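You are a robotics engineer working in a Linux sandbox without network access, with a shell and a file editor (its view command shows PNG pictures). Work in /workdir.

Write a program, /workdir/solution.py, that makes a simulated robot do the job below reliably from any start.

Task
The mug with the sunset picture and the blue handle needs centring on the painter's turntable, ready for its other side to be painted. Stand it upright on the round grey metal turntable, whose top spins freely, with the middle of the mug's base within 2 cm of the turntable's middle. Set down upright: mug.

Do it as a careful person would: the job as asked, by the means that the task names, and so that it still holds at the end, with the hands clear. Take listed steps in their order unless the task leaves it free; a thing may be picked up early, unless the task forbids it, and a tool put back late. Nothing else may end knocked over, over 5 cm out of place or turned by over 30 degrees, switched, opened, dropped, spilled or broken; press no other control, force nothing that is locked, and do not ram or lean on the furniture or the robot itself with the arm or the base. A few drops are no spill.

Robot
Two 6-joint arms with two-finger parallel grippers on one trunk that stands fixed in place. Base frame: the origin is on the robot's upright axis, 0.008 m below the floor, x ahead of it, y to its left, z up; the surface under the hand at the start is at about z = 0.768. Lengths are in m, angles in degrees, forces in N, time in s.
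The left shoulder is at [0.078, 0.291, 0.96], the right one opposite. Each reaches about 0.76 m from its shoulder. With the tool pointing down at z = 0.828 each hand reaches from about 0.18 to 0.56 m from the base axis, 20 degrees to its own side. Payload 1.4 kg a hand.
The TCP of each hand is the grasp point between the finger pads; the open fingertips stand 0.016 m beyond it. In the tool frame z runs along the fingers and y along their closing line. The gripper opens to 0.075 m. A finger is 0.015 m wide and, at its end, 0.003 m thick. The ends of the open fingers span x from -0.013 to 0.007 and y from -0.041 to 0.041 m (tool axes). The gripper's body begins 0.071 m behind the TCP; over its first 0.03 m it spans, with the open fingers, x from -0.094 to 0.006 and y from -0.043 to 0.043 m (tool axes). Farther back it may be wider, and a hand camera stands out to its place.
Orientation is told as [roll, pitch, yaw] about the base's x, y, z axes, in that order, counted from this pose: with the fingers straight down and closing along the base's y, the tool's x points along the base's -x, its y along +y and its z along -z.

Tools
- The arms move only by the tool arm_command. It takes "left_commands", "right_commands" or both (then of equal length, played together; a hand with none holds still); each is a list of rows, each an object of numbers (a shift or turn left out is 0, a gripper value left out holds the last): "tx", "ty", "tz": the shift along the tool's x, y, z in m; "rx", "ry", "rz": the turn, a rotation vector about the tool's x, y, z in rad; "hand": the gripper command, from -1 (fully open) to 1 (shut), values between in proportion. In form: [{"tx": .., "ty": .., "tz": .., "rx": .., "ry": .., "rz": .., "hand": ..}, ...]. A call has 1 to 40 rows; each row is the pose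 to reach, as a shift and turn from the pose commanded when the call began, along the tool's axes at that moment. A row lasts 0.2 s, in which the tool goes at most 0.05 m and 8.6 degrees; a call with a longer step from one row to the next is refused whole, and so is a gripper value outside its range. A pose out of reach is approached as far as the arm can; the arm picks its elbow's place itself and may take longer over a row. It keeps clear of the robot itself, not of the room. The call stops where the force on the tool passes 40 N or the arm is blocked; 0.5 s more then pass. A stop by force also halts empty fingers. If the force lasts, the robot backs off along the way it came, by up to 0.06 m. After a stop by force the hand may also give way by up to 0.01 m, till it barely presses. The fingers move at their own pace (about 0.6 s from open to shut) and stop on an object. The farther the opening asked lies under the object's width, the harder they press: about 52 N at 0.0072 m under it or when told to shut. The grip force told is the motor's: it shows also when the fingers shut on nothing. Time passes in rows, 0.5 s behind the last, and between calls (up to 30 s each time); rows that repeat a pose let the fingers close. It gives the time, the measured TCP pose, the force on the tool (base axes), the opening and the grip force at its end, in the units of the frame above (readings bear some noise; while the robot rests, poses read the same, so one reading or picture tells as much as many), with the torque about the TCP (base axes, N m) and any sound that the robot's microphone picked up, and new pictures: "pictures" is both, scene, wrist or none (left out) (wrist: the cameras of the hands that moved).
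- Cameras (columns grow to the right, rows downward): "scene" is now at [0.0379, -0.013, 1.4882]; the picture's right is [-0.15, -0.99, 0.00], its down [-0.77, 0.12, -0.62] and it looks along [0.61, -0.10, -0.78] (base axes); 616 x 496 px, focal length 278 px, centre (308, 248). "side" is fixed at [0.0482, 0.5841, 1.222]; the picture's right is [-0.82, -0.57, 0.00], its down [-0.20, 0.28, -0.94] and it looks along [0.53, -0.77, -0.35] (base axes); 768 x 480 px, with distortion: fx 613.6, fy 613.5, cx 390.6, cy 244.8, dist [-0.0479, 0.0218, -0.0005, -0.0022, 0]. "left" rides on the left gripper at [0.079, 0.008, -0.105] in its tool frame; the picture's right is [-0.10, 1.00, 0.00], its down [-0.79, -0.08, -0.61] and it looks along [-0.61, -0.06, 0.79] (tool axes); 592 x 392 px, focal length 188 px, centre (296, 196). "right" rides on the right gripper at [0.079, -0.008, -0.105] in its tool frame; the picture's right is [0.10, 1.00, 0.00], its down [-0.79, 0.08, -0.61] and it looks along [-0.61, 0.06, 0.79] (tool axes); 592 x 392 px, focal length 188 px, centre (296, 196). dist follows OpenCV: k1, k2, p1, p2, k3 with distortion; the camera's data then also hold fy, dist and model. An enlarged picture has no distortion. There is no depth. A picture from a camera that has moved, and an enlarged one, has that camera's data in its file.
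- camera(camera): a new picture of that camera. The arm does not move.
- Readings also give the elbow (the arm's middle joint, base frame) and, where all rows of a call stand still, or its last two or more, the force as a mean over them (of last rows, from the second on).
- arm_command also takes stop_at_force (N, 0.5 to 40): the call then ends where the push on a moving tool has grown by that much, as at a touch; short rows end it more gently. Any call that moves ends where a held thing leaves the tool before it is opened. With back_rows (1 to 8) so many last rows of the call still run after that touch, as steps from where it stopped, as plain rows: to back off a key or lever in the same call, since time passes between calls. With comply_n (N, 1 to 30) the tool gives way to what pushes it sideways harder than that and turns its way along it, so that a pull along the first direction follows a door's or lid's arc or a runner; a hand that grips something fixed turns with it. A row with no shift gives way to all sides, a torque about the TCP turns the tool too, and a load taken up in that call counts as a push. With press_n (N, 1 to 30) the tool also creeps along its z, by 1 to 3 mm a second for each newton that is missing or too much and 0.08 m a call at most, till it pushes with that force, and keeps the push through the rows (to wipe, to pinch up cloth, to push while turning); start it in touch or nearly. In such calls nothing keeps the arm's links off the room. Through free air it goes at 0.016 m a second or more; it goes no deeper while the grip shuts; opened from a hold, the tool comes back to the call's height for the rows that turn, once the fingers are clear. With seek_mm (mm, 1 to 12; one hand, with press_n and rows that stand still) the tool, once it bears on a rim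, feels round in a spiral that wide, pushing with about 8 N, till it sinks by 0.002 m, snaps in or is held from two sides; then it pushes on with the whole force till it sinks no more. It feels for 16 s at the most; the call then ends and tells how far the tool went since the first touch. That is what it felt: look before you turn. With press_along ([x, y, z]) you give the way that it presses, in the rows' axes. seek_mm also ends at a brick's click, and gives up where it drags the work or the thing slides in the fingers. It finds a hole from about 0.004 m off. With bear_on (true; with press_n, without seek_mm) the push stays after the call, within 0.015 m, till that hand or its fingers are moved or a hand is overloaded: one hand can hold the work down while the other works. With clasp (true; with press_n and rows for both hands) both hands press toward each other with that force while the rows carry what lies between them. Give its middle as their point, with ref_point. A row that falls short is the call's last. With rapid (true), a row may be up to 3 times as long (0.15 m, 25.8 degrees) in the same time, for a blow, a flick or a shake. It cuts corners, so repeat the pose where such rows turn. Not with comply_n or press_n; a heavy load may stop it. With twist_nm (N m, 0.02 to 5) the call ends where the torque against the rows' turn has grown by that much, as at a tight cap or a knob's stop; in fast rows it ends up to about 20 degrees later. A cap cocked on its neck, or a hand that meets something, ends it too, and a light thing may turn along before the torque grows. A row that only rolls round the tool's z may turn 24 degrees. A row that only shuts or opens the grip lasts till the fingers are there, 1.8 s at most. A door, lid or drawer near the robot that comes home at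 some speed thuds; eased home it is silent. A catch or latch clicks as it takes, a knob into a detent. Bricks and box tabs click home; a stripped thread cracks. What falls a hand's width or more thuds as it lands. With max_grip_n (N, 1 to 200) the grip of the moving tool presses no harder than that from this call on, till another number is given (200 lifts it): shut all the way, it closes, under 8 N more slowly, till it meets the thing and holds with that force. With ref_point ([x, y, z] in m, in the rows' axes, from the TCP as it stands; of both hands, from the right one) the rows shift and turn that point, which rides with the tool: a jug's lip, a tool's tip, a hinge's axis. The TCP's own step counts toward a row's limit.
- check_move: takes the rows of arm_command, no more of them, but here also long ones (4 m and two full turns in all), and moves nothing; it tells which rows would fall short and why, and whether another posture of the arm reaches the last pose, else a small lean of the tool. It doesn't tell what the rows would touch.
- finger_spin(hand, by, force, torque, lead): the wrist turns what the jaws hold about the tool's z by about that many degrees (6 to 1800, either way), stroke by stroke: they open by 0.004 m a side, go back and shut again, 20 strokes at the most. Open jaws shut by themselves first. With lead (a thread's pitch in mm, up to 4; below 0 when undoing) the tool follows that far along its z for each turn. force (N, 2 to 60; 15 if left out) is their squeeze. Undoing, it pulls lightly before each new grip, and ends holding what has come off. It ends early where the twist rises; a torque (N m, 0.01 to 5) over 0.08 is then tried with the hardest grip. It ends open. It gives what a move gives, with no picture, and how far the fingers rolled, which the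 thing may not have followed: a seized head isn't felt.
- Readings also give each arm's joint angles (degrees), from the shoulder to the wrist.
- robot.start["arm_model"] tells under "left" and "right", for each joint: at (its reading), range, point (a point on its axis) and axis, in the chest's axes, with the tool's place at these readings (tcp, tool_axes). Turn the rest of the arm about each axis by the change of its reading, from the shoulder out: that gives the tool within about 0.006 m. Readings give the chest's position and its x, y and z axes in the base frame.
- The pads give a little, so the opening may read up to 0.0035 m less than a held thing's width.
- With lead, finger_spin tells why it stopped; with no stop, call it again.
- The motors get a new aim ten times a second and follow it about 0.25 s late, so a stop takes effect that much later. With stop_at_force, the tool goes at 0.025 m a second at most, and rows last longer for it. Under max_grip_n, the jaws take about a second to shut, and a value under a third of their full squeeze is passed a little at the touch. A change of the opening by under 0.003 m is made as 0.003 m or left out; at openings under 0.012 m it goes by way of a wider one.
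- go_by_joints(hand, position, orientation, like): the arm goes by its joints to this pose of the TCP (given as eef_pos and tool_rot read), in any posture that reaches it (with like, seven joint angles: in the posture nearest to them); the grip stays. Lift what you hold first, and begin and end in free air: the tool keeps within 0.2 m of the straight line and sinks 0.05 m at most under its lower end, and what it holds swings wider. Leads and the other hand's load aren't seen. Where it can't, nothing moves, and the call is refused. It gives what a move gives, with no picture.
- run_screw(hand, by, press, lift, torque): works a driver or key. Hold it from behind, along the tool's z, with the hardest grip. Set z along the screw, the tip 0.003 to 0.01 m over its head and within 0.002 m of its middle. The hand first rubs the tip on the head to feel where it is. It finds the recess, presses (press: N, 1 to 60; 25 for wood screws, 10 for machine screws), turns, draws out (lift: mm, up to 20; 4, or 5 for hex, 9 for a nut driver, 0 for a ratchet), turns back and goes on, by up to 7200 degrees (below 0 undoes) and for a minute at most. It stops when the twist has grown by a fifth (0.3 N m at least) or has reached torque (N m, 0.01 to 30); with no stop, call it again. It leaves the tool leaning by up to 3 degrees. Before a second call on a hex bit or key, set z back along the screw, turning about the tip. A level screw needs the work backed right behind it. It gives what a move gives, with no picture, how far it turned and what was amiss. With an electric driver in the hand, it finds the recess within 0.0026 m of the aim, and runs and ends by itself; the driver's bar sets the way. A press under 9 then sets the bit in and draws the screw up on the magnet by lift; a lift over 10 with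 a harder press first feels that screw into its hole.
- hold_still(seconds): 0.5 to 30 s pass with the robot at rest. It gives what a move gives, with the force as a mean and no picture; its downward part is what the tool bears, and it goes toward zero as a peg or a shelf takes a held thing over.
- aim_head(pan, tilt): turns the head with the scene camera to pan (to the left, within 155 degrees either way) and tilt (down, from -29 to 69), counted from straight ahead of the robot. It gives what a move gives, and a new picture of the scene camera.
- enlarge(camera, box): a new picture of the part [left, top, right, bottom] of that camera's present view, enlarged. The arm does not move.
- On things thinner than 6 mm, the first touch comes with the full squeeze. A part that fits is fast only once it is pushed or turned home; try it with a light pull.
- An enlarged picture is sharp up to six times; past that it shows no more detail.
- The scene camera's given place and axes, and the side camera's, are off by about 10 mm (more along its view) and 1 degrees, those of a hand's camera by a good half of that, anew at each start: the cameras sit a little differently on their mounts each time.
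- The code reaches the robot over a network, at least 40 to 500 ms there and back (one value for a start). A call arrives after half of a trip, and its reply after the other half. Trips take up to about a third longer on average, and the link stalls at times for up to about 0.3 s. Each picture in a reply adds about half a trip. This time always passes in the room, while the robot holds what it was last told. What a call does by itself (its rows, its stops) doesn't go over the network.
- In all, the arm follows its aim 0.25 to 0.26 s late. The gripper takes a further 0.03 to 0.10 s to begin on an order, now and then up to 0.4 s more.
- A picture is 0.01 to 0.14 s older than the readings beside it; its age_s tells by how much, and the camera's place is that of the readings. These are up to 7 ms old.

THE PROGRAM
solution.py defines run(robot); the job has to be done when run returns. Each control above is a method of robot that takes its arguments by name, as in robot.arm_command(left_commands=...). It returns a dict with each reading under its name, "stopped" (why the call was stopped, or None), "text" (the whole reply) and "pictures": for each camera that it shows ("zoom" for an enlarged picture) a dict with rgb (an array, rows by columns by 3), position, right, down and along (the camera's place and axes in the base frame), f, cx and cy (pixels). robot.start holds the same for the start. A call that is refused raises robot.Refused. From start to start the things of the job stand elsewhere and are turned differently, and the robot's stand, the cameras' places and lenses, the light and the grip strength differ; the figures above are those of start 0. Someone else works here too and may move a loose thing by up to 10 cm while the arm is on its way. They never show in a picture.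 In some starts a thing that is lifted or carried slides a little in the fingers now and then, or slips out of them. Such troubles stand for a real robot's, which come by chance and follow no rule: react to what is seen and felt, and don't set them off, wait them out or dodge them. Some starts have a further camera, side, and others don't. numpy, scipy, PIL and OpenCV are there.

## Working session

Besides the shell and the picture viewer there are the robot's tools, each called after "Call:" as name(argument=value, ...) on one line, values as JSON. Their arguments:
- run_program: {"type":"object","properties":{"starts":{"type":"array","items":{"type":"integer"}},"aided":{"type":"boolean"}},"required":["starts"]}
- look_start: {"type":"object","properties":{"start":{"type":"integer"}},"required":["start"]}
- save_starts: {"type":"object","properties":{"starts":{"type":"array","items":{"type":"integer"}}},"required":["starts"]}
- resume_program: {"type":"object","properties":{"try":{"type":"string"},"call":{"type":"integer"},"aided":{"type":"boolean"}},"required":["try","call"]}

Start 0 reads:
t: 0.0
left_eef_pos: [0.2956, 0.1549, 1.0124]
left_tool_rot: [-0.5, -0.1, 0.0]
left_contact_force: [0.0, 0.0, -0.3]
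left_wrist_torque: [-0.02, 0.01, 0.0]
left_opening: 0.0749
left_grip_force: 0.1
left_joint angles: [27.2, 9.5, 0.0, 86.8, 83.3, 89.6, 27.2]
left_elbow: [0.117, 0.271, 1.2202]
right_eef_pos: [0.3065, -0.1341, 1.0125]
right_tool_rot: [0.4, -0.6, 0.2]
right_contact_force: [-0.4, 0.1, 0.0]
right_wrist_torque: [0.01, -0.01, -0.02]
right_opening: 0.0749
right_grip_force: 0.1
right_joint angles: [29.8, 13.7, 0.0, 81.7, 83.9, 90.0, 29.6]
right_elbow: [0.1308, -0.259, 1.2171]
chest position: [0.0, -0.0001, 0.9599]
chest axes: [[1.0, -0.0004, 0.0], [0.0004, 1.0, 0.0], [0.0, 0.0, 1.0]]
head pan, tilt: [-8.8, 51.6]
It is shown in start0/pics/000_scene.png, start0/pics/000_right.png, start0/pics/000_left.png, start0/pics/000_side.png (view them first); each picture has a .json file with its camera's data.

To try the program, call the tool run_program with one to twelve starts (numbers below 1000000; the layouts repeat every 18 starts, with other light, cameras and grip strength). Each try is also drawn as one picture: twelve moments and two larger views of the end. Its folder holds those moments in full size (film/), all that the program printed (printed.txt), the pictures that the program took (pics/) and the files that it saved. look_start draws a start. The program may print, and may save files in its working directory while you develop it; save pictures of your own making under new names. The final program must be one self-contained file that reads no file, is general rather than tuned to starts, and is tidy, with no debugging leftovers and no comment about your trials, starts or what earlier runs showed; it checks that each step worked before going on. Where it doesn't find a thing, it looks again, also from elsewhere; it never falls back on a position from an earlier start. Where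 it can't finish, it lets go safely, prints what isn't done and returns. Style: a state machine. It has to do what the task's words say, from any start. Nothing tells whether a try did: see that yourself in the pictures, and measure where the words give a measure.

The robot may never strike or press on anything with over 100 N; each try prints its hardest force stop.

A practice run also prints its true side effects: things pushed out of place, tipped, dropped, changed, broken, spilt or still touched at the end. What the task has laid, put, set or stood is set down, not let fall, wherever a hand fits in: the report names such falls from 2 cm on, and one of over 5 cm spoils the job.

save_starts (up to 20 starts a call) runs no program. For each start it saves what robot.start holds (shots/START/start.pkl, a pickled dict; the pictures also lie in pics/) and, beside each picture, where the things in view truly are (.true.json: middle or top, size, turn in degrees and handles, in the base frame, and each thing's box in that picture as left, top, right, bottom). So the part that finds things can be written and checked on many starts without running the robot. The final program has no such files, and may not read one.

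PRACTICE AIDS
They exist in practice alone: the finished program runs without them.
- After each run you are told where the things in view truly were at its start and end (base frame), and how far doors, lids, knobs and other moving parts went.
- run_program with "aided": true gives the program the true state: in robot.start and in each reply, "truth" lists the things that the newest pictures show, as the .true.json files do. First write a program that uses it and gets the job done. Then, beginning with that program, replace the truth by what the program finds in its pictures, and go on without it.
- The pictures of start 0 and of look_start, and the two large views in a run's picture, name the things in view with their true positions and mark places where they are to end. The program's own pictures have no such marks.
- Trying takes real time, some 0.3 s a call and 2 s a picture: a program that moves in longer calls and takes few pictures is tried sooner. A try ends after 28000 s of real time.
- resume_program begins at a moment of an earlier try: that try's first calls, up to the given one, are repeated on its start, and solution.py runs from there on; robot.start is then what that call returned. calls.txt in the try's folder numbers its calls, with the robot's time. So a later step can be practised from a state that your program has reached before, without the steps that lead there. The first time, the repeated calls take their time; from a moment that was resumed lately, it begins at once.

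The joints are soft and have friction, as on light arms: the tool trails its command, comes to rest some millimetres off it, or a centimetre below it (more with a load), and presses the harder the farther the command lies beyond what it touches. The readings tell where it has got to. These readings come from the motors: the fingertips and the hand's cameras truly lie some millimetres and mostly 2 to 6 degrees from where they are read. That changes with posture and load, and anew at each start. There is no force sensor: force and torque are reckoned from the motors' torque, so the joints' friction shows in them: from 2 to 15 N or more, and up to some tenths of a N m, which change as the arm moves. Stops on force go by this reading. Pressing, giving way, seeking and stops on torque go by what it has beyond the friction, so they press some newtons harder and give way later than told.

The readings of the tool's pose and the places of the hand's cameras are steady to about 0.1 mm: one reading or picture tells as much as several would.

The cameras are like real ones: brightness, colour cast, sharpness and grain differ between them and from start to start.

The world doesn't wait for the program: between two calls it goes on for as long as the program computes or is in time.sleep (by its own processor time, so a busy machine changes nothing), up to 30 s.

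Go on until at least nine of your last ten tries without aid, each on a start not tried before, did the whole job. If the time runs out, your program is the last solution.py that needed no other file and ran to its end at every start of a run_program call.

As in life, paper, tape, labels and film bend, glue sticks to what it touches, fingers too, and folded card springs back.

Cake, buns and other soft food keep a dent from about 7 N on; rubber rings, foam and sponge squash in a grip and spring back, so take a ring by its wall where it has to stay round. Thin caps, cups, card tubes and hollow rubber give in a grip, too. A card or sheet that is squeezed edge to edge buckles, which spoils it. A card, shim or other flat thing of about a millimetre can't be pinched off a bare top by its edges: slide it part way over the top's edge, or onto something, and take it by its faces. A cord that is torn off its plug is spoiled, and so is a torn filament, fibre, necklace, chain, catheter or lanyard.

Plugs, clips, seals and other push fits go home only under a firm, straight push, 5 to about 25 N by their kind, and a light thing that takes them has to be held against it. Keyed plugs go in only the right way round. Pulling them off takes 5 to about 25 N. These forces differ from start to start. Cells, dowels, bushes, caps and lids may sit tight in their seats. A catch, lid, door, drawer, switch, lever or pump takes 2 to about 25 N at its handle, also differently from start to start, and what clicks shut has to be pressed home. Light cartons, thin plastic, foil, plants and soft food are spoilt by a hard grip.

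```bash
cd /workdir && ls -laR . | head -50 && cat start0/pics/*.json && nproc && python3 -V && pip list 2>/dev/null
```

```text
.:
total 16
drwxr-xr-x  4 agent agent 4096 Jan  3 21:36 .
drwxr-xr-x 22 root  root  4096 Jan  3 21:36 ..
drwxr-xr-x  2 agent agent 4096 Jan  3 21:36 pics
drwxr-xr-x  3 agent agent 4096 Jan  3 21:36 start0

./pics:
total 8
drwxr-xr-x 2 agent agent 4096 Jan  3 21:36 .
drwxr-xr-x 4 agent agent 4096 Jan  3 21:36 ..

./start0:
total 12
drwxr-xr-x 3 agent agent 4096 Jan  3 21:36 .
drwxr-xr-x 4 agent agent 4096 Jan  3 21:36 ..
drwxr-xr-x 2 agent agent 4096 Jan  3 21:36 pics

./start0/pics:
total 1556
drwxr-xr-x 2 agent agent   4096 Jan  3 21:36 .
drwxr-xr-x 3 agent agent   4096 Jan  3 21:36 ..
-rw-r--r-- 1 agent agent    198 Jan  1  1970 000_left.json
-rw-r--r-- 1 agent agent 319161 Jan  1  1970 000_left.png
-rw-r--r-- 1 agent agent    197 Jan  1  1970 000_right.json
-rw-r--r-- 1 agent agent 337566 Jan  1  1970 000_right.png
-rw-r--r-- 1 agent agent    198 Jan  1  1970 000_scene.json
-rw-r--r-- 1 agent agent 398274 Jan  1  1970 000_scene.png
-rw-r--r-- 1 agent agent    278 Jan  1  1970 000_side.json
-rw-r--r-- 1 agent agent 505139 Jan  1  1970 000_side.png
{"position": [0.2161, 0.1641, 1.1168], "right": [0.0978, 0.9951, -0.0098], "down": [0.7864, -0.0713, 0.6136], "along": [0.61, -0.0676, -0.7896], "f": 188.4, "cx": 296.0, "cy": 196.0, "age_s": 0.046}{"position": [0.226, -0.1439, 1.117], "right": [-0.1009, 0.9949, 0.0048], "down": [0.7809, 0.0762, 0.6199], "along": [0.6164, 0.0663, -0.7847], "f": 188.4, "cx": 296.0, "cy": 196.0, "age_s": 0.026}{"position": [0.0379, -0.013, 1.4882], "right": [-0.1535, -0.9881, 0.0], "down": [-0.7741, 0.1203, -0.6215], "along": [0.6141, -0.0954, -0.7834], "f": 277.6, "cx": 308.0, "cy": 248.0, "age_s": 0.03}{"position":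 [0.0482, 0.5841, 1.222], "right": [-0.8246, -0.5657, 0.0], "down": [-0.1954, 0.2847, -0.9385], "along": [0.5309, -0.7739, -0.3453], "f": 613.6, "cx": 390.6, "cy": 244.8, "fy": 613.5, "dist": [-0.0479, 0.0218, -0.0005, -0.0022, 0], "model": "radial", "age_s": 0.014}2
Python 3.13.15
```

View /workdir/start0/pics/000_scene.png

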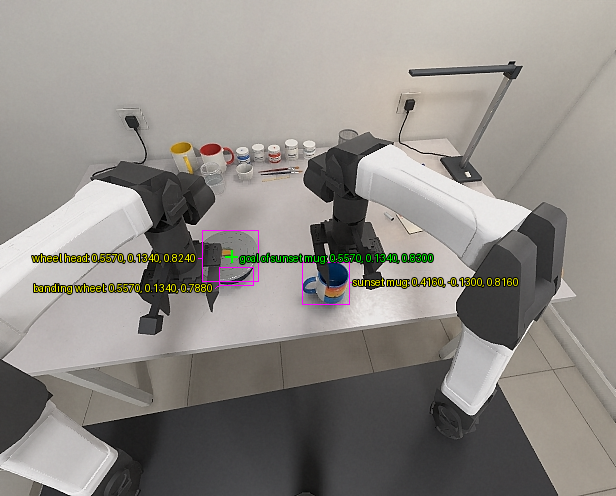

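View /workdir/start0/pics/000_right.png

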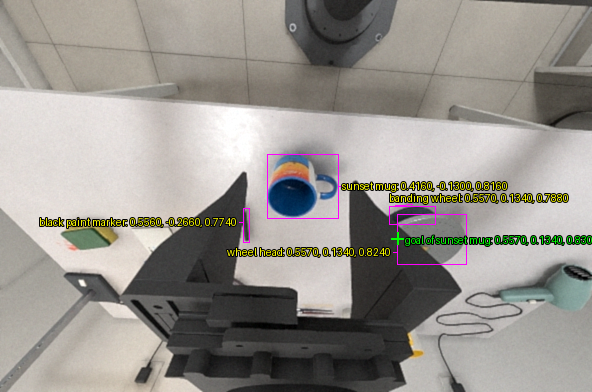

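View /workdir/start0/pics/000_left.png

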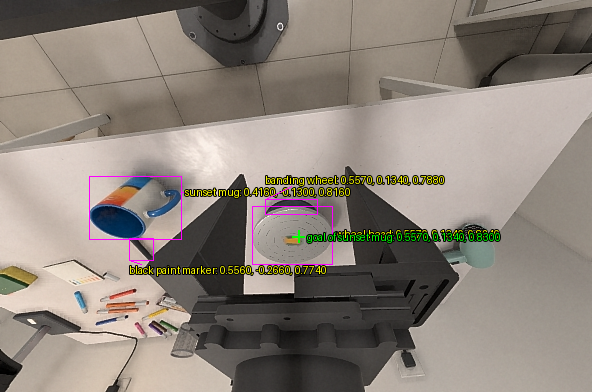

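View /workdir/start0/pics/000_side.png

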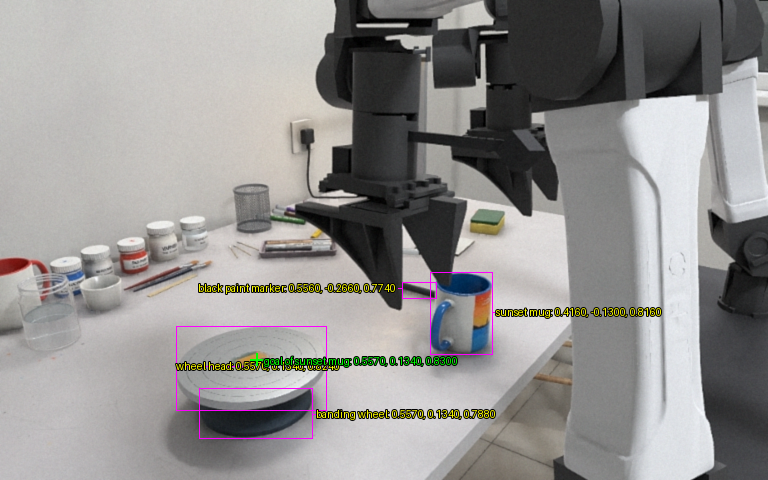

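Call:
save_starts(starts=[0,1,2,3,4,5,6,7,8,9,10,11,12,13,14,15,16,17,18,19])

```text
shots/0: start.pkl, pics/000_scene.true.json, pics/000_right.true.json, pics/000_left.true.json, pics/000_side.true.json
shots/1: start.pkl, pics/000_scene.true.json, pics/000_right.true.json, pics/000_left.true.json, pics/000_side.true.json
shots/2: start.pkl, pics/000_scene.true.json, pics/000_right.true.json, pics/000_left.true.json, pics/000_side.true.json
shots/3: start.pkl, pics/000_scene.true.json, pics/000_right.true.json, pics/000_left.true.json, pics/000_side.true.json
shots/4: start.pkl, pics/000_scene.true.json, pics/000_right.true.json, pics/000_left.true.json, pics/000_side.true.json
shots/5: start.pkl, pics/000_scene.true.json, pics/000_right.true.json, pics/000_left.true.json, pics/000_side.true.json
shots/6: start.pkl, pics/000_scene.true.json, pics/000_right.true.json, pics/000_left.true.json, pics/000_side.true.json
shots/7: start.pkl, pics/000_scene.true.json, pics/000_right.true.json, pics/000_left.true.json, pics/000_side.true.json
shots/8: start.pkl, pics/000_scene.true.json, pics/000_right.true.json, pics/000_left.true.json, pics/000_side.true.json
shots/9: start.pkl, pics/000_scene.true.json, pics/000_right.true.json, pics/000_left.true.json, pics/000_side.true.json
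shots/10: start.pkl, pics/000_scene.true.json, pics/000_right.true.json, pics/000_left.true.json, pics/000_side.true.json
shots/11: start.pkl, pics/000_scene.true.json, pics/000_right.true.json, pics/000_left.true.json, pics/000_side.true.json
shots/12: start.pkl, pics/000_scene.true.json, pics/000_right.true.json, pics/000_left.true.json, pics/000_side.true.json
shots/13: start.pkl, pics/000_scene.true.json, pics/000_right.true.json, pics/000_left.true.json, pics/000_side.true.json
shots/14: start.pkl, pics/000_scene.true.json, pics/000_right.true.json, pics/000_left.true.json, pics/000_side.true.json
shots/15: start.pkl, pics/000_scene.true.json, pics/000_right.true.json, pics/000_left.true.json, pics/000_side.true.json
shots/16: start.pkl, pics/000_scene.true.json, pics/000_right.true.json, pics/000_left.true.json, pics/000_side.true.json
shots/17: start.pkl, pics/000_scene.true.json, pics/000_right.true.json, pics/000_left.true.json, pics/000_side.true.json
shots/18: start.pkl, pics/000_scene.true.json, pics/000_right.true.json, pics/000_left.true.json, pics/000_side.true.json
shots/19: start.pkl, pics/000_scene.true.json, pics/000_right.true.json, pics/000_left.true.json, pics/000_side.true.json
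```

```bash
cd /workdir && ls shots/0 shots/0/pics && cat shots/0/pics/000_scene.true.json && cat shots/0/pics/000_left.true.json && python3 -c "
import pickle
d=pickle.load(open('shots/0/start.pkl','rb'))
for k,v in d.items():
    if k=='pictures':
        for c,p in v.items(): print(c,{a:(b if a!='rgb' else (b.shape,b.dtype)) for a,b in p.items()})
    else: print(k,repr(v))
import cv2,scipy,numpy;print(cv2.__version__,scipy.__version__,numpy.__version__)
"
```

```text
shots/0:
pics
start.pkl

shots/0/pics:
000_left.json
000_left.png
000_left.true.json
000_right.json
000_right.png
000_right.true.json
000_scene.json
000_scene.png
000_scene.true.json
000_side.json
000_side.png
000_side.true.json
{"time_s": 0.0, "things": [{"name": "sunset mug", "centre": [0.416, -0.13, 0.816], "size": [0.124, 0.082, 0.096], "yaw": -91.0, "tilt": 0, "foot_top_z": [0.768, 0.864], "box": [302, 262, 349, 304]}, {"name": "middle of the banding wheel", "top": [0.557, 0.134, 0.83], "size": [0.12, 0.12], "yaw": -91.0}, {"name": "wheel head", "centre": [0.557, 0.134, 0.824], "moves": "turns", "axis": [0.0, 0.0, 1.0], "pivot": [0.557, 0.134, 0.824], "now": -0.0, "shut_open": [0.0, 360.0], "box": [202, 230, 258, 281]}, {"name": "banding wheel", "centre": [0.557, 0.134, 0.788], "size": [0.14, 0.14, 0.04], "yaw": -91.0, "tilt": 0, "foot_top_z": [0.768, 0.808], "box": [219, 267, 253, 285]}, {"name": "black paint marker", "centre": [0.556, -0.266, 0.774], "size": [0.013, 0.012, 0.124], "yaw": -91.0, "tilt": 90, "foot_top_z": [0.768, 0.78]}]}{"time_s": 0.0, "things": [{"name": "sunset mug", "centre": [0.416, -0.13, 0.816], "size": [0.124, 0.082, 0.096], "yaw": -91.0, "tilt": 0, "foot_top_z": [0.768, 0.864], "box": [89, 176, 181, 239]}, {"name": "middle of the banding wheel", "top": [0.557, 0.134, 0.83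], "size": [0.12, 0.12], "yaw": -91.0}, {"name": "wheel head", "centre": [0.557, 0.134, 0.824], "moves": "turns", "axis": [0.0, 0.0, 1.0], "pivot": [0.557, 0.134, 0.824], "now": -0.0, "shut_open": [0.0, 360.0], "box": [252, 206, 332, 264]}, {"name": "banding wheel", "centre": [0.557, 0.134, 0.788], "size": [0.14, 0.14, 0.04], "yaw": -91.0, "tilt": 0, "foot_top_z": [0.768, 0.808], "box": [265, 199, 317, 214]}, {"name": "black paint marker", "centre": [0.556, -0.266, 0.774], "size": [0.013, 0.012, 0.124], "yaw": -91.0, "tilt": 90, "foot_top_z": [0.768, 0.78], "box": [129, 238, 153, 260]}]}stopped None
text 't: 0.0\nleft_eef_pos: [0.2956, 0.1549, 1.0124]\nleft_tool_rot: [-0.5, -0.1, 0.0]\nleft_contact_force: [0.0, 0.0, -0.3]\nleft_wrist_torque: [-0.02, 0.01, 0.0]\nleft_opening: 0.0749\nleft_grip_force: 0.1\nleft_joint angles: [27.2, 9.5, 0.0, 86.8, 83.3, 89.6, 27.2]\nleft_elbow: [0.117, 0.271, 1.2202]\nright_eef_pos: [0.3065, -0.1341, 1.0125]\nright_tool_rot: [0.4, -0.6, 0.2]\nright_contact_force: [-0.4, 0.1, 0.0]\nright_wrist_torque: [0.01, -0.01, -0.02]\nright_opening: 0.0749\nright_grip_force: 0.1\nright_joint angles: [29.8, 13.7, 0.0, 81.7, 83.9, 90.0, 29.6]\nright_elbow: [0.1308, -0.259, 1.2171]\nchest position: [0.0, -0.0001, 0.9599]\nchest axes: [[1.0, -0.0004, 0.0], [0.0004, 1.0, 0.0], [0.0, 0.0, 1.0]]\nhead pan, tilt: [-8.8, 51.6]'
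t 0.0
left_eef_pos [0.2956, 0.1549, 1.0124]
left_tool_rot [-0.5, -0.1, 0.0]
left_contact_force [0.0, 0.0, -0.3]
left_wrist_torque [-0.02, 0.01, 0.0]
left_opening 0.0749
left_grip_force 0.1
left_joint angles [27.2, 9.5, 0.0, 86.8, 83.3, 89.6, 27.2]
left_elbow [0.117, 0.271, 1.2202]
right_eef_pos [0.3065, -0.1341, 1.0125]
right_tool_rot [0.4, -0.6, 0.2]
right_contact_force [-0.4, 0.1, 0.0]
right_wrist_torque [0.01, -0.01, -0.02]
right_opening 0.0749
right_grip_force 0.1
right_joint angles [29.8, 13.7, 0.0, 81.7, 83.9, 90.0, 29.6]
right_elbow [0.1308, -0.259, 1.2171]
chest position [0.0, -0.0001, 0.9599]
chest axes [[1.0, -0.0004, 0.0], [0.0004, 1.0, 0.0], [0.0, 0.0, 1.0]]
head pan, tilt [-8.8, 51.6]
scene {'position': array([ 0.0379, -0.013 ,  1.4882]), 'right': array([-0.1535, -0.9881,  0.    ]), 'down': array([-0.7741,  0.1203, -0.6215]), 'along': array([ 0.6141, -0.0954, -0.7834]), 'f': 277.6, 'cx': 308.0, 'cy': 248.0, 'age_s': 0.03, 'rgb': ((496, 616, 3), dtype('uint8'))}
right {'position': array([ 0.226 , -0.1439,  1.117 ]), 'right': array([-0.1009,  0.9949,  0.0048]), 'down': array([0.7809, 0.0762, 0.6199]), 'along': array([ 0.6164,  0.0663, -0.7847]), 'f': 188.4, 'cx': 296.0, 'cy': 196.0, 'age_s': 0.026, 'rgb': ((392, 592, 3), dtype('uint8'))}
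left {'position': array([0.2161, 0.1641, 1.1168]), 'right': array([ 0.0978,  0.9951, -0.0098]), 'down': array([ 0.7864, -0.0713,  0.6136]), 'along': array([ 0.61  , -0.0676, -0.7896]), 'f': 188.4, 'cx': 296.0, 'cy': 196.0, 'age_s': 0.046, 'rgb': ((392, 592, 3), dtype('uint8'))}
side {'position': array([0.0482, 0.5841, 1.222 ]), 'right': array([-0.8246, -0.5657,  0.    ]), 'down': array([-0.1954,  0.2847, -0.9385]), 'along': array([ 0.5309, -0.7739, -0.3453]), 'f': 613.6, 'cx': 390.6, 'cy': 244.8, 'fy': 613.5, 'dist': array([-0.0479,  0.0218, -0.0005, -0.0022,  0.    ]), 'model': 'radial', 'age_s': 0.014, 'rgb': ((480, 768, 3), dtype('uint8'))}
arm_model {'left': {'at': [27.21, 9.51, 0.0, 86.84, 83.33, 89.56, 27.19], 'range': [[-148.0, 173.0], [-88.0, 118.0], [0.0, 0.0], [2.0, 175.0], [-88.0, 88.0], [2.0, 178.0], [-118.0, 118.0]], 'point': [[0.06, 0.3, -0.0409], [0.0778, 0.2908, 0.0], [0.0778, 0.2908, 0.0], [0.1166, 0.2709, 0.2604], [0.339, 0.1565, 0.2929], [0.3745, 0.1383, 0.2191], [0.3395, 0.156, 0.1836]], 'axis': [[0.0, 0.0, -1.0], [0.4572, 0.8894, 0.0], [0.0, 0.0, 0.0], [0.4572, 0.8894, 0.0], [0.4572, 0.8894, 0.0], [0.8893, -0.4572, 0.0056], [-0.0014, 0.0094, 1.0]], 'slides': [False, False, False, False, False, False, False], 'tcp': [0.2957, 0.1548, 0.0525], 'tool_axes': [[-1.0, 0.0003, -0.0014], [0.0004, 1.0, -0.0094], [0.0014, -0.0094, -1.0]]}, 'right': {'at': [29.77, 13.66, 0.0, 81.73, 83.94, 89.97, 29.59], 'range': [[-148.0, 173.0], [-88.0, 118.0], [0.0, 0.0], [2.0, 175.0], [-88.0, 88.0], [2.0, 178.0], [-118.0, 118.0]], 'point': [[0.06, -0.3, -0.0409], [0.0773, -0.29, 0.0], [0.0773, -0.29, 0.0], [0.1315, -0.2591, 0.2565], [0.3481, -0.1352, 0.2933], [0.3831, -0.1151, 0.2197], [0.3492, -0.1345, 0.184]], 'axis': [[0.0, 0.0, 1.0], [-0.4966, 0.868, 0.0], [0.0, 0.0, 0.0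], [-0.4966, 0.868, 0.0], [-0.4966, 0.868, 0.0], [-0.8679, -0.4966, -0.0118], [0.01, 0.0063, -0.9999]], 'slides': [False, False, False, False, False, False, False], 'tcp': [0.3065, -0.1338, 0.0525], 'tool_axes': [[-0.9999, -0.0031, -0.01], [-0.0032, 1.0, 0.0063], [0.01, 0.0063, -0.9999]]}}
4.12.0 1.16.1 2.3.5
```

```bash
cd /workdir && python3 -c "
import pickle,json,glob
for s in range(20):
    d=pickle.load(open(f'shots/{s}/start.pkl','rb'))
    T={}
    for f in glob.glob(f'shots/{s}/pics/*.true.json'):
        j=json.load(open(f))
        print(s,f) if False else None
        for t in (j if isinstance(j,list) else j.get('things',j)):
            T[t['name']]=t
    print(s,list(d['pictures']),d['left_eef_pos'],d['right_eef_pos'],d['head pan, tilt'],d['pictures']['scene']['position'],d['pictures']['scene']['f'],d['pictures']['left']['f'],d['chest position'])
    for n,t in T.items(): print('   ',{k:v for k,v in t.items() if k!='box'})
"
```

```text
0 ['scene', 'right', 'left', 'side'] [0.2956, 0.1549, 1.0124] [0.3065, -0.1341, 1.0125] [-8.8, 51.6] [ 0.0379 -0.013   1.4882] 277.6 188.4 [0.0, -0.0001, 0.9599]
    {'name': 'sunset mug', 'centre': [0.416, -0.13, 0.816], 'size': [0.124, 0.082, 0.096], 'yaw': -91.0, 'tilt': 0, 'foot_top_z': [0.768, 0.864]}
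    {'name': 'middle of the banding wheel', 'top': [0.557, 0.134, 0.83], 'size': [0.12, 0.12], 'yaw': -91.0}
    {'name': 'wheel head', 'centre': [0.557, 0.134, 0.824], 'moves': 'turns', 'axis': [0.0, 0.0, 1.0], 'pivot': [0.557, 0.134, 0.824], 'now': -0.0, 'shut_open': [0.0, 360.0]}
    {'name': 'banding wheel', 'centre': [0.557, 0.134, 0.788], 'size': [0.14, 0.14, 0.04], 'yaw': -91.0, 'tilt': 0, 'foot_top_z': [0.768, 0.808]}
    {'name': 'black paint marker', 'centre': [0.556, -0.266, 0.774], 'size': [0.013, 0.012, 0.124], 'yaw': -91.0, 'tilt': 90, 'foot_top_z': [0.768, 0.78]}
1 ['scene', 'right', 'left', 'side'] [0.2932, 0.158, 0.9984] [0.2609, -0.4602, 0.9955] [14.1, 60.9] [0.0247 0.0179 1.4753] 262.4 188.4 [-0.0, -0.0001, 0.9599]
    {'name': 'sunset mug', 'centre': [0.398, -0.07, 0.801], 'size': [0.124, 0.082, 0.096], 'yaw': -88.0, 'tilt': 0, 'foot_top_z': [0.753, 0.849]}
    {'name': 'middle of the banding wheel', 'top': [0.593, 0.087, 0.815], 'size': [0.12, 0.12], 'yaw': -88.0}
    {'name': 'wheel head', 'centre': [0.593, 0.087, 0.809], 'moves': 'turns', 'axis': [0.0, 0.0, 1.0], 'pivot': [0.593, 0.087, 0.809], 'now': -0.0, 'shut_open': [0.0, 360.0]}
    {'name': 'banding wheel', 'centre': [0.593, 0.087, 0.773], 'size': [0.14, 0.14, 0.04], 'yaw': -88.0, 'tilt': 0, 'foot_top_z': [0.753, 0.793]}
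2 ['scene', 'right', 'left', 'side'] [0.3037, 0.1348, 0.9974] [0.3079, -0.1395, 1.001] [5.2, 58.6] [0.0298 0.0069 1.4783] 237.3 188.4 [0.0001, -0.0001, 0.9599]
    {'name': 'sunset mug', 'centre': [0.536, -0.1, 0.801], 'size': [0.124, 0.082, 0.096], 'yaw': -91.0, 'tilt': 0, 'foot_top_z': [0.753, 0.849]}
    {'name': 'middle of the banding wheel', 'top': [0.615, 0.108, 0.815], 'size': [0.12, 0.12], 'yaw': -91.0}
    {'name': 'wheel head', 'centre': [0.615, 0.108, 0.808], 'moves': 'turns', 'axis': [0.0, 0.0, 1.0], 'pivot': [0.615, 0.108, 0.809], 'now': -0.0, 'shut_open': [0.0, 360.0]}
    {'name': 'banding wheel', 'centre': [0.615, 0.108, 0.773], 'size': [0.14, 0.14, 0.04], 'yaw': -91.0, 'tilt': 0, 'foot_top_z': [0.753, 0.793]}
    {'name': 'black paint marker', 'centre': [0.619, -0.292, 0.759], 'size': [0.013, 0.012, 0.124], 'yaw': -91.0, 'tilt': 90, 'foot_top_z': [0.753, 0.765]}
3 ['scene', 'right', 'left', 'side'] [0.2683, 0.0552, 1.0065] [0.2426, -0.4803, 1.0275] [-10.9, 45.8] [ 0.0436 -0.0172  1.4971] 249.8 188.4 [-0.0001, -0.0001, 0.9599]
    {'name': 'sunset mug', 'centre': [0.426, -0.155, 0.81], 'size': [0.124, 0.082, 0.096], 'yaw': -92.0, 'tilt': 0, 'foot_top_z': [0.762, 0.858]}
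    {'name': 'middle of the banding wheel', 'top': [0.557, 0.066, 0.824], 'size': [0.12, 0.12], 'yaw': -92.0}
    {'name': 'wheel head', 'centre': [0.557, 0.066, 0.817], 'moves': 'turns', 'axis': [0.0, 0.0, 1.0], 'pivot': [0.557, 0.066, 0.817], 'now': -0.0, 'shut_open': [0.0, 360.0]}
    {'name': 'banding wheel', 'centre': [0.557, 0.066, 0.782], 'size': [0.14, 0.14, 0.04], 'yaw': -92.0, 'tilt': 0, 'foot_top_z': [0.762, 0.802]}
    {'name': 'black paint marker', 'centre': [0.549, -0.334, 0.768], 'size': [0.013, 0.012, 0.124], 'yaw': -92.0, 'tilt': 90, 'foot_top_z': [0.762, 0.774]}
4 ['scene', 'right', 'left', 'side'] [0.3054, 0.1342, 1.0119] [0.2963, -0.1519, 1.0121] [7.2, 57.5] [0.031  0.0097 1.4798] 263.5 188.4 [0.0001, -0.0002, 0.9602]
    {'name': 'sunset mug', 'centre': [0.495, -0.129, 0.816], 'size': [0.124, 0.082, 0.096], 'yaw': -94.0, 'tilt': 0, 'foot_top_z': [0.768, 0.864]}
    {'name': 'middle of the banding wheel', 'top': [0.574, 0.098, 0.83], 'size': [0.12, 0.12], 'yaw': -94.0}
    {'name': 'wheel head', 'centre': [0.574, 0.098, 0.823], 'moves': 'turns', 'axis': [0.0, 0.0, 1.0], 'pivot': [0.574, 0.098, 0.823], 'now': -0.0, 'shut_open': [0.0, 360.0]}
    {'name': 'banding wheel', 'centre': [0.574, 0.098, 0.788], 'size': [0.14, 0.14, 0.04], 'yaw': -94.0, 'tilt': 0, 'foot_top_z': [0.768, 0.808]}
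    {'name': 'black paint marker', 'centre': [0.557, -0.302, 0.774], 'size': [0.013, 0.012, 0.124], 'yaw': -94.0, 'tilt': 90, 'foot_top_z': [0.768, 0.78]}
5 ['scene', 'right', 'left', 'side'] [0.3031, 0.1383, 1.0001] [0.2519, -0.4773, 0.9984] [3.7, 48.9] [0.0417 0.0056 1.4922] 239.5 188.4 [0.0003, -0.0, 0.96]
    {'name': 'sunset mug', 'centre': [0.497, -0.153, 0.804], 'size': [0.124, 0.082, 0.096], 'yaw': -94.0, 'tilt': 0, 'foot_top_z': [0.756, 0.852]}
    {'name': 'middle of the banding wheel', 'top': [0.628, 0.09, 0.818], 'size': [0.12, 0.12], 'yaw': -94.0}
    {'name': 'wheel head', 'centre': [0.628, 0.09, 0.811], 'moves': 'turns', 'axis': [0.0, 0.0, 1.0], 'pivot': [0.628, 0.09, 0.812], 'now': -0.0, 'shut_open': [0.0, 360.0]}
    {'name': 'banding wheel', 'centre': [0.628, 0.09, 0.776], 'size': [0.14, 0.14, 0.04], 'yaw': -94.0, 'tilt': 0, 'foot_top_z': [0.756, 0.796]}
6 ['scene', 'right', 'left', 'side'] [0.2887, 0.1681, 0.9946] [0.3142, -0.114, 0.9951] [21.7, 50.6] [0.034  0.0319 1.4897] 270.5 188.4 [-0.0, 0.0, 0.9602]
    {'name': 'sunset mug', 'centre': [0.536, -0.002, 0.799], 'size': [0.124, 0.082, 0.096], 'yaw': -85.0, 'tilt': 0, 'foot_top_z': [0.751, 0.847]}
    {'name': 'middle of the banding wheel', 'top': [0.576, 0.168, 0.813], 'size': [0.12, 0.12], 'yaw': -85.0}
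    {'name': 'wheel head', 'centre': [0.576, 0.168, 0.806], 'moves': 'turns', 'axis': [0.0, 0.0, 1.0], 'pivot': [0.576, 0.168, 0.806], 'now': -0.0, 'shut_open': [0.0, 360.0]}
    {'name': 'banding wheel', 'centre': [0.576, 0.168, 0.771], 'size': [0.14, 0.14, 0.04], 'yaw': -85.0, 'tilt': 0, 'foot_top_z': [0.751, 0.791]}
    {'name': 'black paint marker', 'centre': [0.619, -0.23, 0.757], 'size': [0.013, 0.012, 0.124], 'yaw': -85.0, 'tilt': 90, 'foot_top_z': [0.751, 0.763]}
7 ['scene', 'right', 'left', 'side'] [0.2593, 0.0838, 1.0052] [0.303, -0.1491, 1.0091] [-15.2, 57.1] [ 0.0293 -0.0205  1.4803] 263.5 188.4 [-0.0, 0.0, 0.96]
    {'name': 'sunset mug', 'centre': [0.377, -0.165, 0.809], 'size': [0.124, 0.082, 0.096], 'yaw': -90.0, 'tilt': 0, 'foot_top_z': [0.761, 0.857]}
    {'name': 'middle of the banding wheel', 'top': [0.553, 0.107, 0.823], 'size': [0.12, 0.12], 'yaw': -90.0}
    {'name': 'wheel head', 'centre': [0.553, 0.107, 0.817], 'moves': 'turns', 'axis': [0.0, 0.0, 1.0], 'pivot': [0.553, 0.107, 0.817], 'now': -0.0, 'shut_open': [0.0, 360.0]}
    {'name': 'banding wheel', 'centre': [0.553, 0.107, 0.781], 'size': [0.14, 0.14, 0.04], 'yaw': -90.0, 'tilt': 0, 'foot_top_z': [0.761, 0.801]}
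    {'name': 'black paint marker', 'centre': [0.558, -0.293, 0.768], 'size': [0.013, 0.012, 0.124], 'yaw': -90.0, 'tilt': 90, 'foot_top_z': [0.761, 0.774]}
8 ['scene', 'right', 'left', 'side'] [0.3014, 0.1401, 1.0137] [0.2492, -0.4739, 1.0116] [-10.9, 65.7] [ 0.0188 -0.0125  1.4696] 275.9 188.4 [0.0001, -0.0, 0.96]
    {'name': 'sunset mug', 'centre': [0.469, -0.182, 0.817], 'size': [0.124, 0.082, 0.096], 'yaw': -88.0, 'tilt': 0, 'foot_top_z': [0.769, 0.865]}
    {'name': 'middle of the banding wheel', 'top': [0.542, 0.128, 0.831], 'size': [0.12, 0.12], 'yaw': -88.0}
    {'name': 'wheel head', 'centre': [0.542, 0.128, 0.825], 'moves': 'turns', 'axis': [0.0, 0.0, 1.0], 'pivot': [0.542, 0.128, 0.825], 'now': -0.0, 'shut_open': [0.0, 360.0]}
    {'name': 'banding wheel', 'centre': [0.542, 0.128, 0.789], 'size': [0.14, 0.14, 0.04], 'yaw': -88.0, 'tilt': 0, 'foot_top_z': [0.769, 0.809]}
    {'name': 'black paint marker', 'centre': [0.565, -0.271, 0.776], 'size': [0.013, 0.012, 0.124], 'yaw': -88.0, 'tilt': 90, 'foot_top_z': [0.769, 0.782]}
9 ['scene', 'right', 'left', 'side'] [0.2948, 0.1556, 1.0034] [0.2647, -0.4637, 1.0014] [-12.4, 48.3] [ 0.0405 -0.019   1.4932] 301.2 188.4 [-0.0001, 0.0001, 0.9599]
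    {'name': 'sunset mug', 'centre': [0.479, -0.135, 0.806], 'size': [0.124, 0.082, 0.096], 'yaw': -89.0, 'tilt': 0, 'foot_top_z': [0.758, 0.854]}
    {'name': 'middle of the banding wheel', 'top': [0.606, 0.156, 0.82], 'size': [0.12, 0.12], 'yaw': -89.0}
    {'name': 'wheel head', 'centre': [0.606, 0.156, 0.814], 'moves': 'turns', 'axis': [0.0, 0.0, 1.0], 'pivot': [0.606, 0.156, 0.814], 'now': -0.0, 'shut_open': [0.0, 360.0]}
    {'name': 'banding wheel', 'centre': [0.606, 0.156, 0.778], 'size': [0.14, 0.14, 0.04], 'yaw': -89.0, 'tilt': 0, 'foot_top_z': [0.758, 0.798]}
10 ['scene', 'right', 'left', 'side'] [0.2957, 0.1556, 1.0026] [0.2725, -0.4479, 0.9998] [-11.2, 40.2] [ 0.0486 -0.0188  1.5063] 271.8 188.4 [-0.0001, -0.0002, 0.96]
    {'name': 'sunset mug', 'centre': [0.581, -0.083, 0.806], 'size': [0.124, 0.082, 0.096], 'yaw': -85.0, 'tilt': 0, 'foot_top_z': [0.758, 0.854]}
    {'name': 'middle of the banding wheel', 'top': [0.594, 0.18, 0.82], 'size': [0.12, 0.12], 'yaw': -85.0}
    {'name': 'wheel head', 'centre': [0.594, 0.18, 0.814], 'moves': 'turns', 'axis': [0.0, 0.0, 1.0], 'pivot': [0.594, 0.18, 0.814], 'now': -0.0, 'shut_open': [0.0, 360.0]}
    {'name': 'banding wheel', 'centre': [0.594, 0.18, 0.778], 'size': [0.14, 0.14, 0.04], 'yaw': -85.0, 'tilt': 0, 'foot_top_z': [0.758, 0.798]}
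11 ['scene', 'right', 'left', 'side'] [0.2816, 0.1787, 1.0071] [0.2746, -0.4457, 1.0049] [1.9, 57.0] [0.0322 0.0026 1.4805] 319.3 188.4 [-0.0003, -0.0, 0.9599]
    {'name': 'sunset mug', 'centre': [0.541, -0.06, 0.811], 'size': [0.124, 0.082, 0.096], 'yaw': -83.0, 'tilt': 0, 'foot_top_z': [0.763, 0.859]}
    {'name': 'middle of the banding wheel', 'top': [0.532, 0.16, 0.825], 'size': [0.12, 0.12], 'yaw': -83.0}
    {'name': 'wheel head', 'centre': [0.532, 0.16, 0.819], 'moves': 'turns', 'axis': [0.0, 0.0, 1.0], 'pivot': [0.532, 0.16, 0.819], 'now': -0.0, 'shut_open': [0.0, 360.0]}
    {'name': 'banding wheel', 'centre': [0.532, 0.16, 0.783], 'size': [0.14, 0.14, 0.04], 'yaw': -83.0, 'tilt': 0, 'foot_top_z': [0.763, 0.803]}
12 ['scene', 'right', 'left', 'side'] [0.3099, 0.1232, 1.0051] [0.2454, -0.4847, 1.0029] [-0.3, 45.2] [ 4.580e-02 -4.000e-04  1.498e+00] 273.0 188.4 [0.0002, 0.0001, 0.9599]
    {'name': 'sunset mug', 'centre': [0.492, -0.194, 0.808], 'size': [0.124, 0.082, 0.096], 'yaw': -88.0, 'tilt': 0, 'foot_top_z': [0.76, 0.856]}
    {'name': 'middle of the banding wheel', 'top': [0.598, 0.095, 0.822], 'size': [0.12, 0.12], 'yaw': -88.0}
    {'name': 'wheel head', 'centre': [0.598, 0.095, 0.816], 'moves': 'turns', 'axis': [0.0, 0.0, 1.0], 'pivot': [0.598, 0.095, 0.816], 'now': -0.0, 'shut_open': [0.0, 360.0]}
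    {'name': 'banding wheel', 'centre': [0.598, 0.095, 0.78], 'size': [0.14, 0.14, 0.04], 'yaw': -88.0, 'tilt': 0, 'foot_top_z': [0.76, 0.8]}
13 ['scene', 'right', 'left', 'side'] [0.2598, 0.0798, 0.9967] [0.2847, -0.1734, 0.9959] [-1.5, 51.8] [ 0.0387 -0.0022  1.488 ] 291.9 188.4 [0.0001, -0.0001, 0.96]
    {'name': 'sunset mug', 'centre': [0.502, -0.138, 0.8], 'size': [0.124, 0.082, 0.096], 'yaw': -92.0, 'tilt': 0, 'foot_top_z': [0.752, 0.848]}
    {'name': 'middle of the banding wheel', 'top': [0.619, 0.075, 0.814], 'size': [0.12, 0.12], 'yaw': -92.0}
    {'name': 'wheel head', 'centre': [0.619, 0.075, 0.807], 'moves': 'turns', 'axis': [0.0, 0.0, 1.0], 'pivot': [0.619, 0.075, 0.808], 'now': -0.0, 'shut_open': [0.0, 360.0]}
    {'name': 'banding wheel', 'centre': [0.619, 0.075, 0.772], 'size': [0.14, 0.14, 0.04], 'yaw': -92.0, 'tilt': 0, 'foot_top_z': [0.752, 0.792]}
    {'name': 'black paint marker', 'centre': [0.614, -0.325, 0.758], 'size': [0.013, 0.012, 0.124], 'yaw': -92.0, 'tilt': 90, 'foot_top_z': [0.752, 0.764]}
14 ['scene', 'right', 'left', 'side'] [0.3113, 0.122, 0.9968] [0.3302, -0.2151, 0.9967] [-2.2, 46.4] [ 0.0446 -0.0035  1.4962] 294.6 188.4 [-0.0001, 0.0001, 0.9599]
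    {'name': 'sunset mug', 'centre': [0.521, -0.2, 0.8], 'size': [0.124, 0.082, 0.096], 'yaw': -89.0, 'tilt': 0, 'foot_top_z': [0.752, 0.848]}
    {'name': 'middle of the banding wheel', 'top': [0.57, 0.1, 0.814], 'size': [0.12, 0.12], 'yaw': -89.0}
    {'name': 'wheel head', 'centre': [0.57, 0.1, 0.808], 'moves': 'turns', 'axis': [0.0, 0.0, 1.0], 'pivot': [0.57, 0.1, 0.808], 'now': -0.0, 'shut_open': [0.0, 360.0]}
    {'name': 'banding wheel', 'centre': [0.57, 0.1, 0.772], 'size': [0.14, 0.14, 0.04], 'yaw': -89.0, 'tilt': 0, 'foot_top_z': [0.752, 0.792]}
    {'name': 'black paint marker', 'centre': [0.583, -0.3, 0.759], 'size': [0.013, 0.012, 0.124], 'yaw': -89.0, 'tilt': 90, 'foot_top_z': [0.752, 0.765]}
15 ['scene', 'right', 'left', 'side'] [0.2621, 0.0723, 1.0135] [0.3209, -0.2281, 1.0124] [-23.4, 45.1] [ 0.0384 -0.0366  1.4982] 233.7 188.4 [0.0, 0.0, 0.96]
    {'name': 'sunset mug', 'centre': [0.478, -0.196, 0.816], 'size': [0.124, 0.082, 0.096], 'yaw': -97.0, 'tilt': 0, 'foot_top_z': [0.768, 0.864]}
    {'name': 'middle of the banding wheel', 'top': [0.615, 0.07, 0.83], 'size': [0.12, 0.12], 'yaw': -97.0}
    {'name': 'black paint marker', 'centre': [0.576, -0.328, 0.775], 'size': [0.013, 0.012, 0.124], 'yaw': -97.0, 'tilt': 90, 'foot_top_z': [0.768, 0.781]}
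    {'name': 'wheel head', 'centre': [0.615, 0.07, 0.824], 'moves': 'turns', 'axis': [0.0, 0.0, 1.0], 'pivot': [0.615, 0.07, 0.824], 'now': -0.0, 'shut_open': [0.0, 360.0]}
    {'name': 'banding wheel', 'centre': [0.615, 0.07, 0.788], 'size': [0.14, 0.14, 0.04], 'yaw': -97.0, 'tilt': 0, 'foot_top_z': [0.768, 0.808]}
16 ['scene', 'right', 'left', 'side'] [0.2599, 0.0855, 0.9964] [0.2583, -0.4697, 0.9953] [-12.9, 44.0] [ 0.0446 -0.0207  1.4999] 244.3 188.4 [0.0001, -0.0, 0.9599]
    {'name': 'sunset mug', 'centre': [0.49, -0.132, 0.8], 'size': [0.124, 0.082, 0.096], 'yaw': -89.0, 'tilt': 0, 'foot_top_z': [0.752, 0.848]}
    {'name': 'middle of the banding wheel', 'top': [0.571, 0.116, 0.814], 'size': [0.12, 0.12], 'yaw': -89.0}
    {'name': 'wheel head', 'centre': [0.571, 0.116, 0.808], 'moves': 'turns', 'axis': [0.0, 0.0, 1.0], 'pivot': [0.571, 0.116, 0.808], 'now': -0.0, 'shut_open': [0.0, 360.0]}
    {'name': 'banding wheel', 'centre': [0.571, 0.116, 0.772], 'size': [0.14, 0.14, 0.04], 'yaw': -89.0, 'tilt': 0, 'foot_top_z': [0.752, 0.792]}
    {'name': 'black paint marker', 'centre': [0.587, -0.284, 0.758], 'size': [0.013, 0.012, 0.124], 'yaw': -89.0, 'tilt': 90, 'foot_top_z': [0.752, 0.765]}
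17 ['scene', 'right', 'left', 'side'] [0.302, 0.1413, 1.0032] [0.2538, -0.4737, 1.0014] [-4.3, 53.0] [ 0.037  -0.0063  1.4861] 314.6 188.4 [0.0, -0.0001, 0.9599]
    {'name': 'sunset mug', 'centre': [0.529, -0.132, 0.807], 'size': [0.124, 0.082, 0.096], 'yaw': -89.0, 'tilt': 0, 'foot_top_z': [0.759, 0.855]}
    {'name': 'middle of the banding wheel', 'top': [0.561, 0.09, 0.821], 'size': [0.12, 0.12], 'yaw': -89.0}
    {'name': 'wheel head', 'centre': [0.561, 0.09, 0.814], 'moves': 'turns', 'axis': [0.0, 0.0, 1.0], 'pivot': [0.561, 0.09, 0.815], 'now': -0.0, 'shut_open': [0.0, 360.0]}
    {'name': 'banding wheel', 'centre': [0.561, 0.09, 0.779], 'size': [0.14, 0.14, 0.04], 'yaw': -89.0, 'tilt': 0, 'foot_top_z': [0.759, 0.799]}
    {'name': 'black paint marker', 'centre': [0.578, -0.309, 0.765], 'size': [0.013, 0.012, 0.124], 'yaw': -89.0, 'tilt': 90, 'foot_top_z': [0.759, 0.771]}
18 ['scene', 'right', 'left', 'side'] [0.2995, 0.1501, 0.9992] [0.3106, -0.1207, 0.9995] [5.0, 62.8] [0.024  0.0061 1.4729] 301.1 188.4 [0.0, -0.0002, 0.9601]
    {'name': 'sunset mug', 'centre': [0.416, -0.13, 0.803], 'size': [0.124, 0.082, 0.096], 'yaw': -91.0, 'tilt': 0, 'foot_top_z': [0.755, 0.851]}
    {'name': 'middle of the banding wheel', 'top': [0.557, 0.134, 0.817], 'size': [0.12, 0.12], 'yaw': -91.0}
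    {'name': 'wheel head', 'centre': [0.557, 0.134, 0.81], 'moves': 'turns', 'axis': [0.0, 0.0, 1.0], 'pivot': [0.557, 0.134, 0.81], 'now': -0.0, 'shut_open': [0.0, 360.0]}
    {'name': 'banding wheel', 'centre': [0.557, 0.134, 0.775], 'size': [0.14, 0.14, 0.04], 'yaw': -91.0, 'tilt': 0, 'foot_top_z': [0.755, 0.795]}
    {'name': 'black paint marker', 'centre': [0.556, -0.266, 0.761], 'size': [0.013, 0.012, 0.124], 'yaw': -91.0, 'tilt': 90, 'foot_top_z': [0.755, 0.767]}
19 ['scene', 'right', 'left', 'side'] [0.3118, 0.1206, 1.0026] [0.3021, -0.1347, 1.0015] [3.7, 64.2] [0.0221 0.0044 1.4713] 294.3 188.4 [0.0002, -0.0, 0.96]
    {'name': 'sunset mug', 'centre': [0.398, -0.07, 0.806], 'size': [0.124, 0.082, 0.096], 'yaw': -88.0, 'tilt': 0, 'foot_top_z': [0.758, 0.854]}
    {'name': 'middle of the banding wheel', 'top': [0.593, 0.087, 0.82], 'size': [0.12, 0.12], 'yaw': -88.0}
    {'name': 'wheel head', 'centre': [0.593, 0.087, 0.813], 'moves': 'turns', 'axis': [0.0, 0.0, 1.0], 'pivot': [0.593, 0.087, 0.814], 'now': -0.0, 'shut_open': [0.0, 360.0]}
    {'name': 'banding wheel', 'centre': [0.593, 0.087, 0.778], 'size': [0.14, 0.14, 0.04], 'yaw': -88.0, 'tilt': 0, 'foot_top_z': [0.758, 0.798]}
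    {'name': 'black paint marker', 'centre': [0.612, -0.313, 0.764], 'size': [0.013, 0.012, 0.124], 'yaw': -88.0, 'tilt': 90, 'foot_top_z': [0.758, 0.77]}
```

```bash
cd /workdir && mkdir -p dev && cat > dev/mont.py <<'E'
import cv2,numpy as np,sys
def montage(files,cols,scale=1.0,labels=None):
    ims=[cv2.imread(f) if isinstance(f,str) else f for f in files]
    ims=[cv2.resize(i,None,fx=scale,fy=scale,interpolation=cv2.INTER_AREA) for i in ims]
    h=max(i.shape[0] for i in ims);w=max(i.shape[1] for i in ims)
    rows=(len(ims)+cols-1)//cols
    M=np.zeros((rows*h,cols*w,3),np.uint8)
    for k,i in enumerate(ims):
        i=i.copy()
        cv2.putText(i,str(labels[k] if labels else k),(4,16),0,0.55,(0,0,255),2)
        M[k//cols*h:k//cols*h+i.shape[0],k%cols*w:k%cols*w+i.shape[1]]=i
    return M
if __name__=='__main__':
    out=sys.argv[1];cols=int(sys.argv[2]);sc=float(sys.argv[3])
    cv2.imwrite(out,montage(sys.argv[4:],cols,sc,[f[-32:] for f in sys.argv[4:]]))
E
python3 dev/mont.py dev/m1.png 3 1 shots/{1..9}/pics/000_scene.png; python3 dev/mont.py dev/m2.png 3 1 shots/{10..18}/pics/000_scene.png;  python3 dev/mont.py dev/m3.png 3 1 shots/{1..12}/pics/000_right.png; python3 dev/mont.py dev/m4.png 3 0.8 shots/{1..12}/pics/000_side.png
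```

```text
(no output)
```

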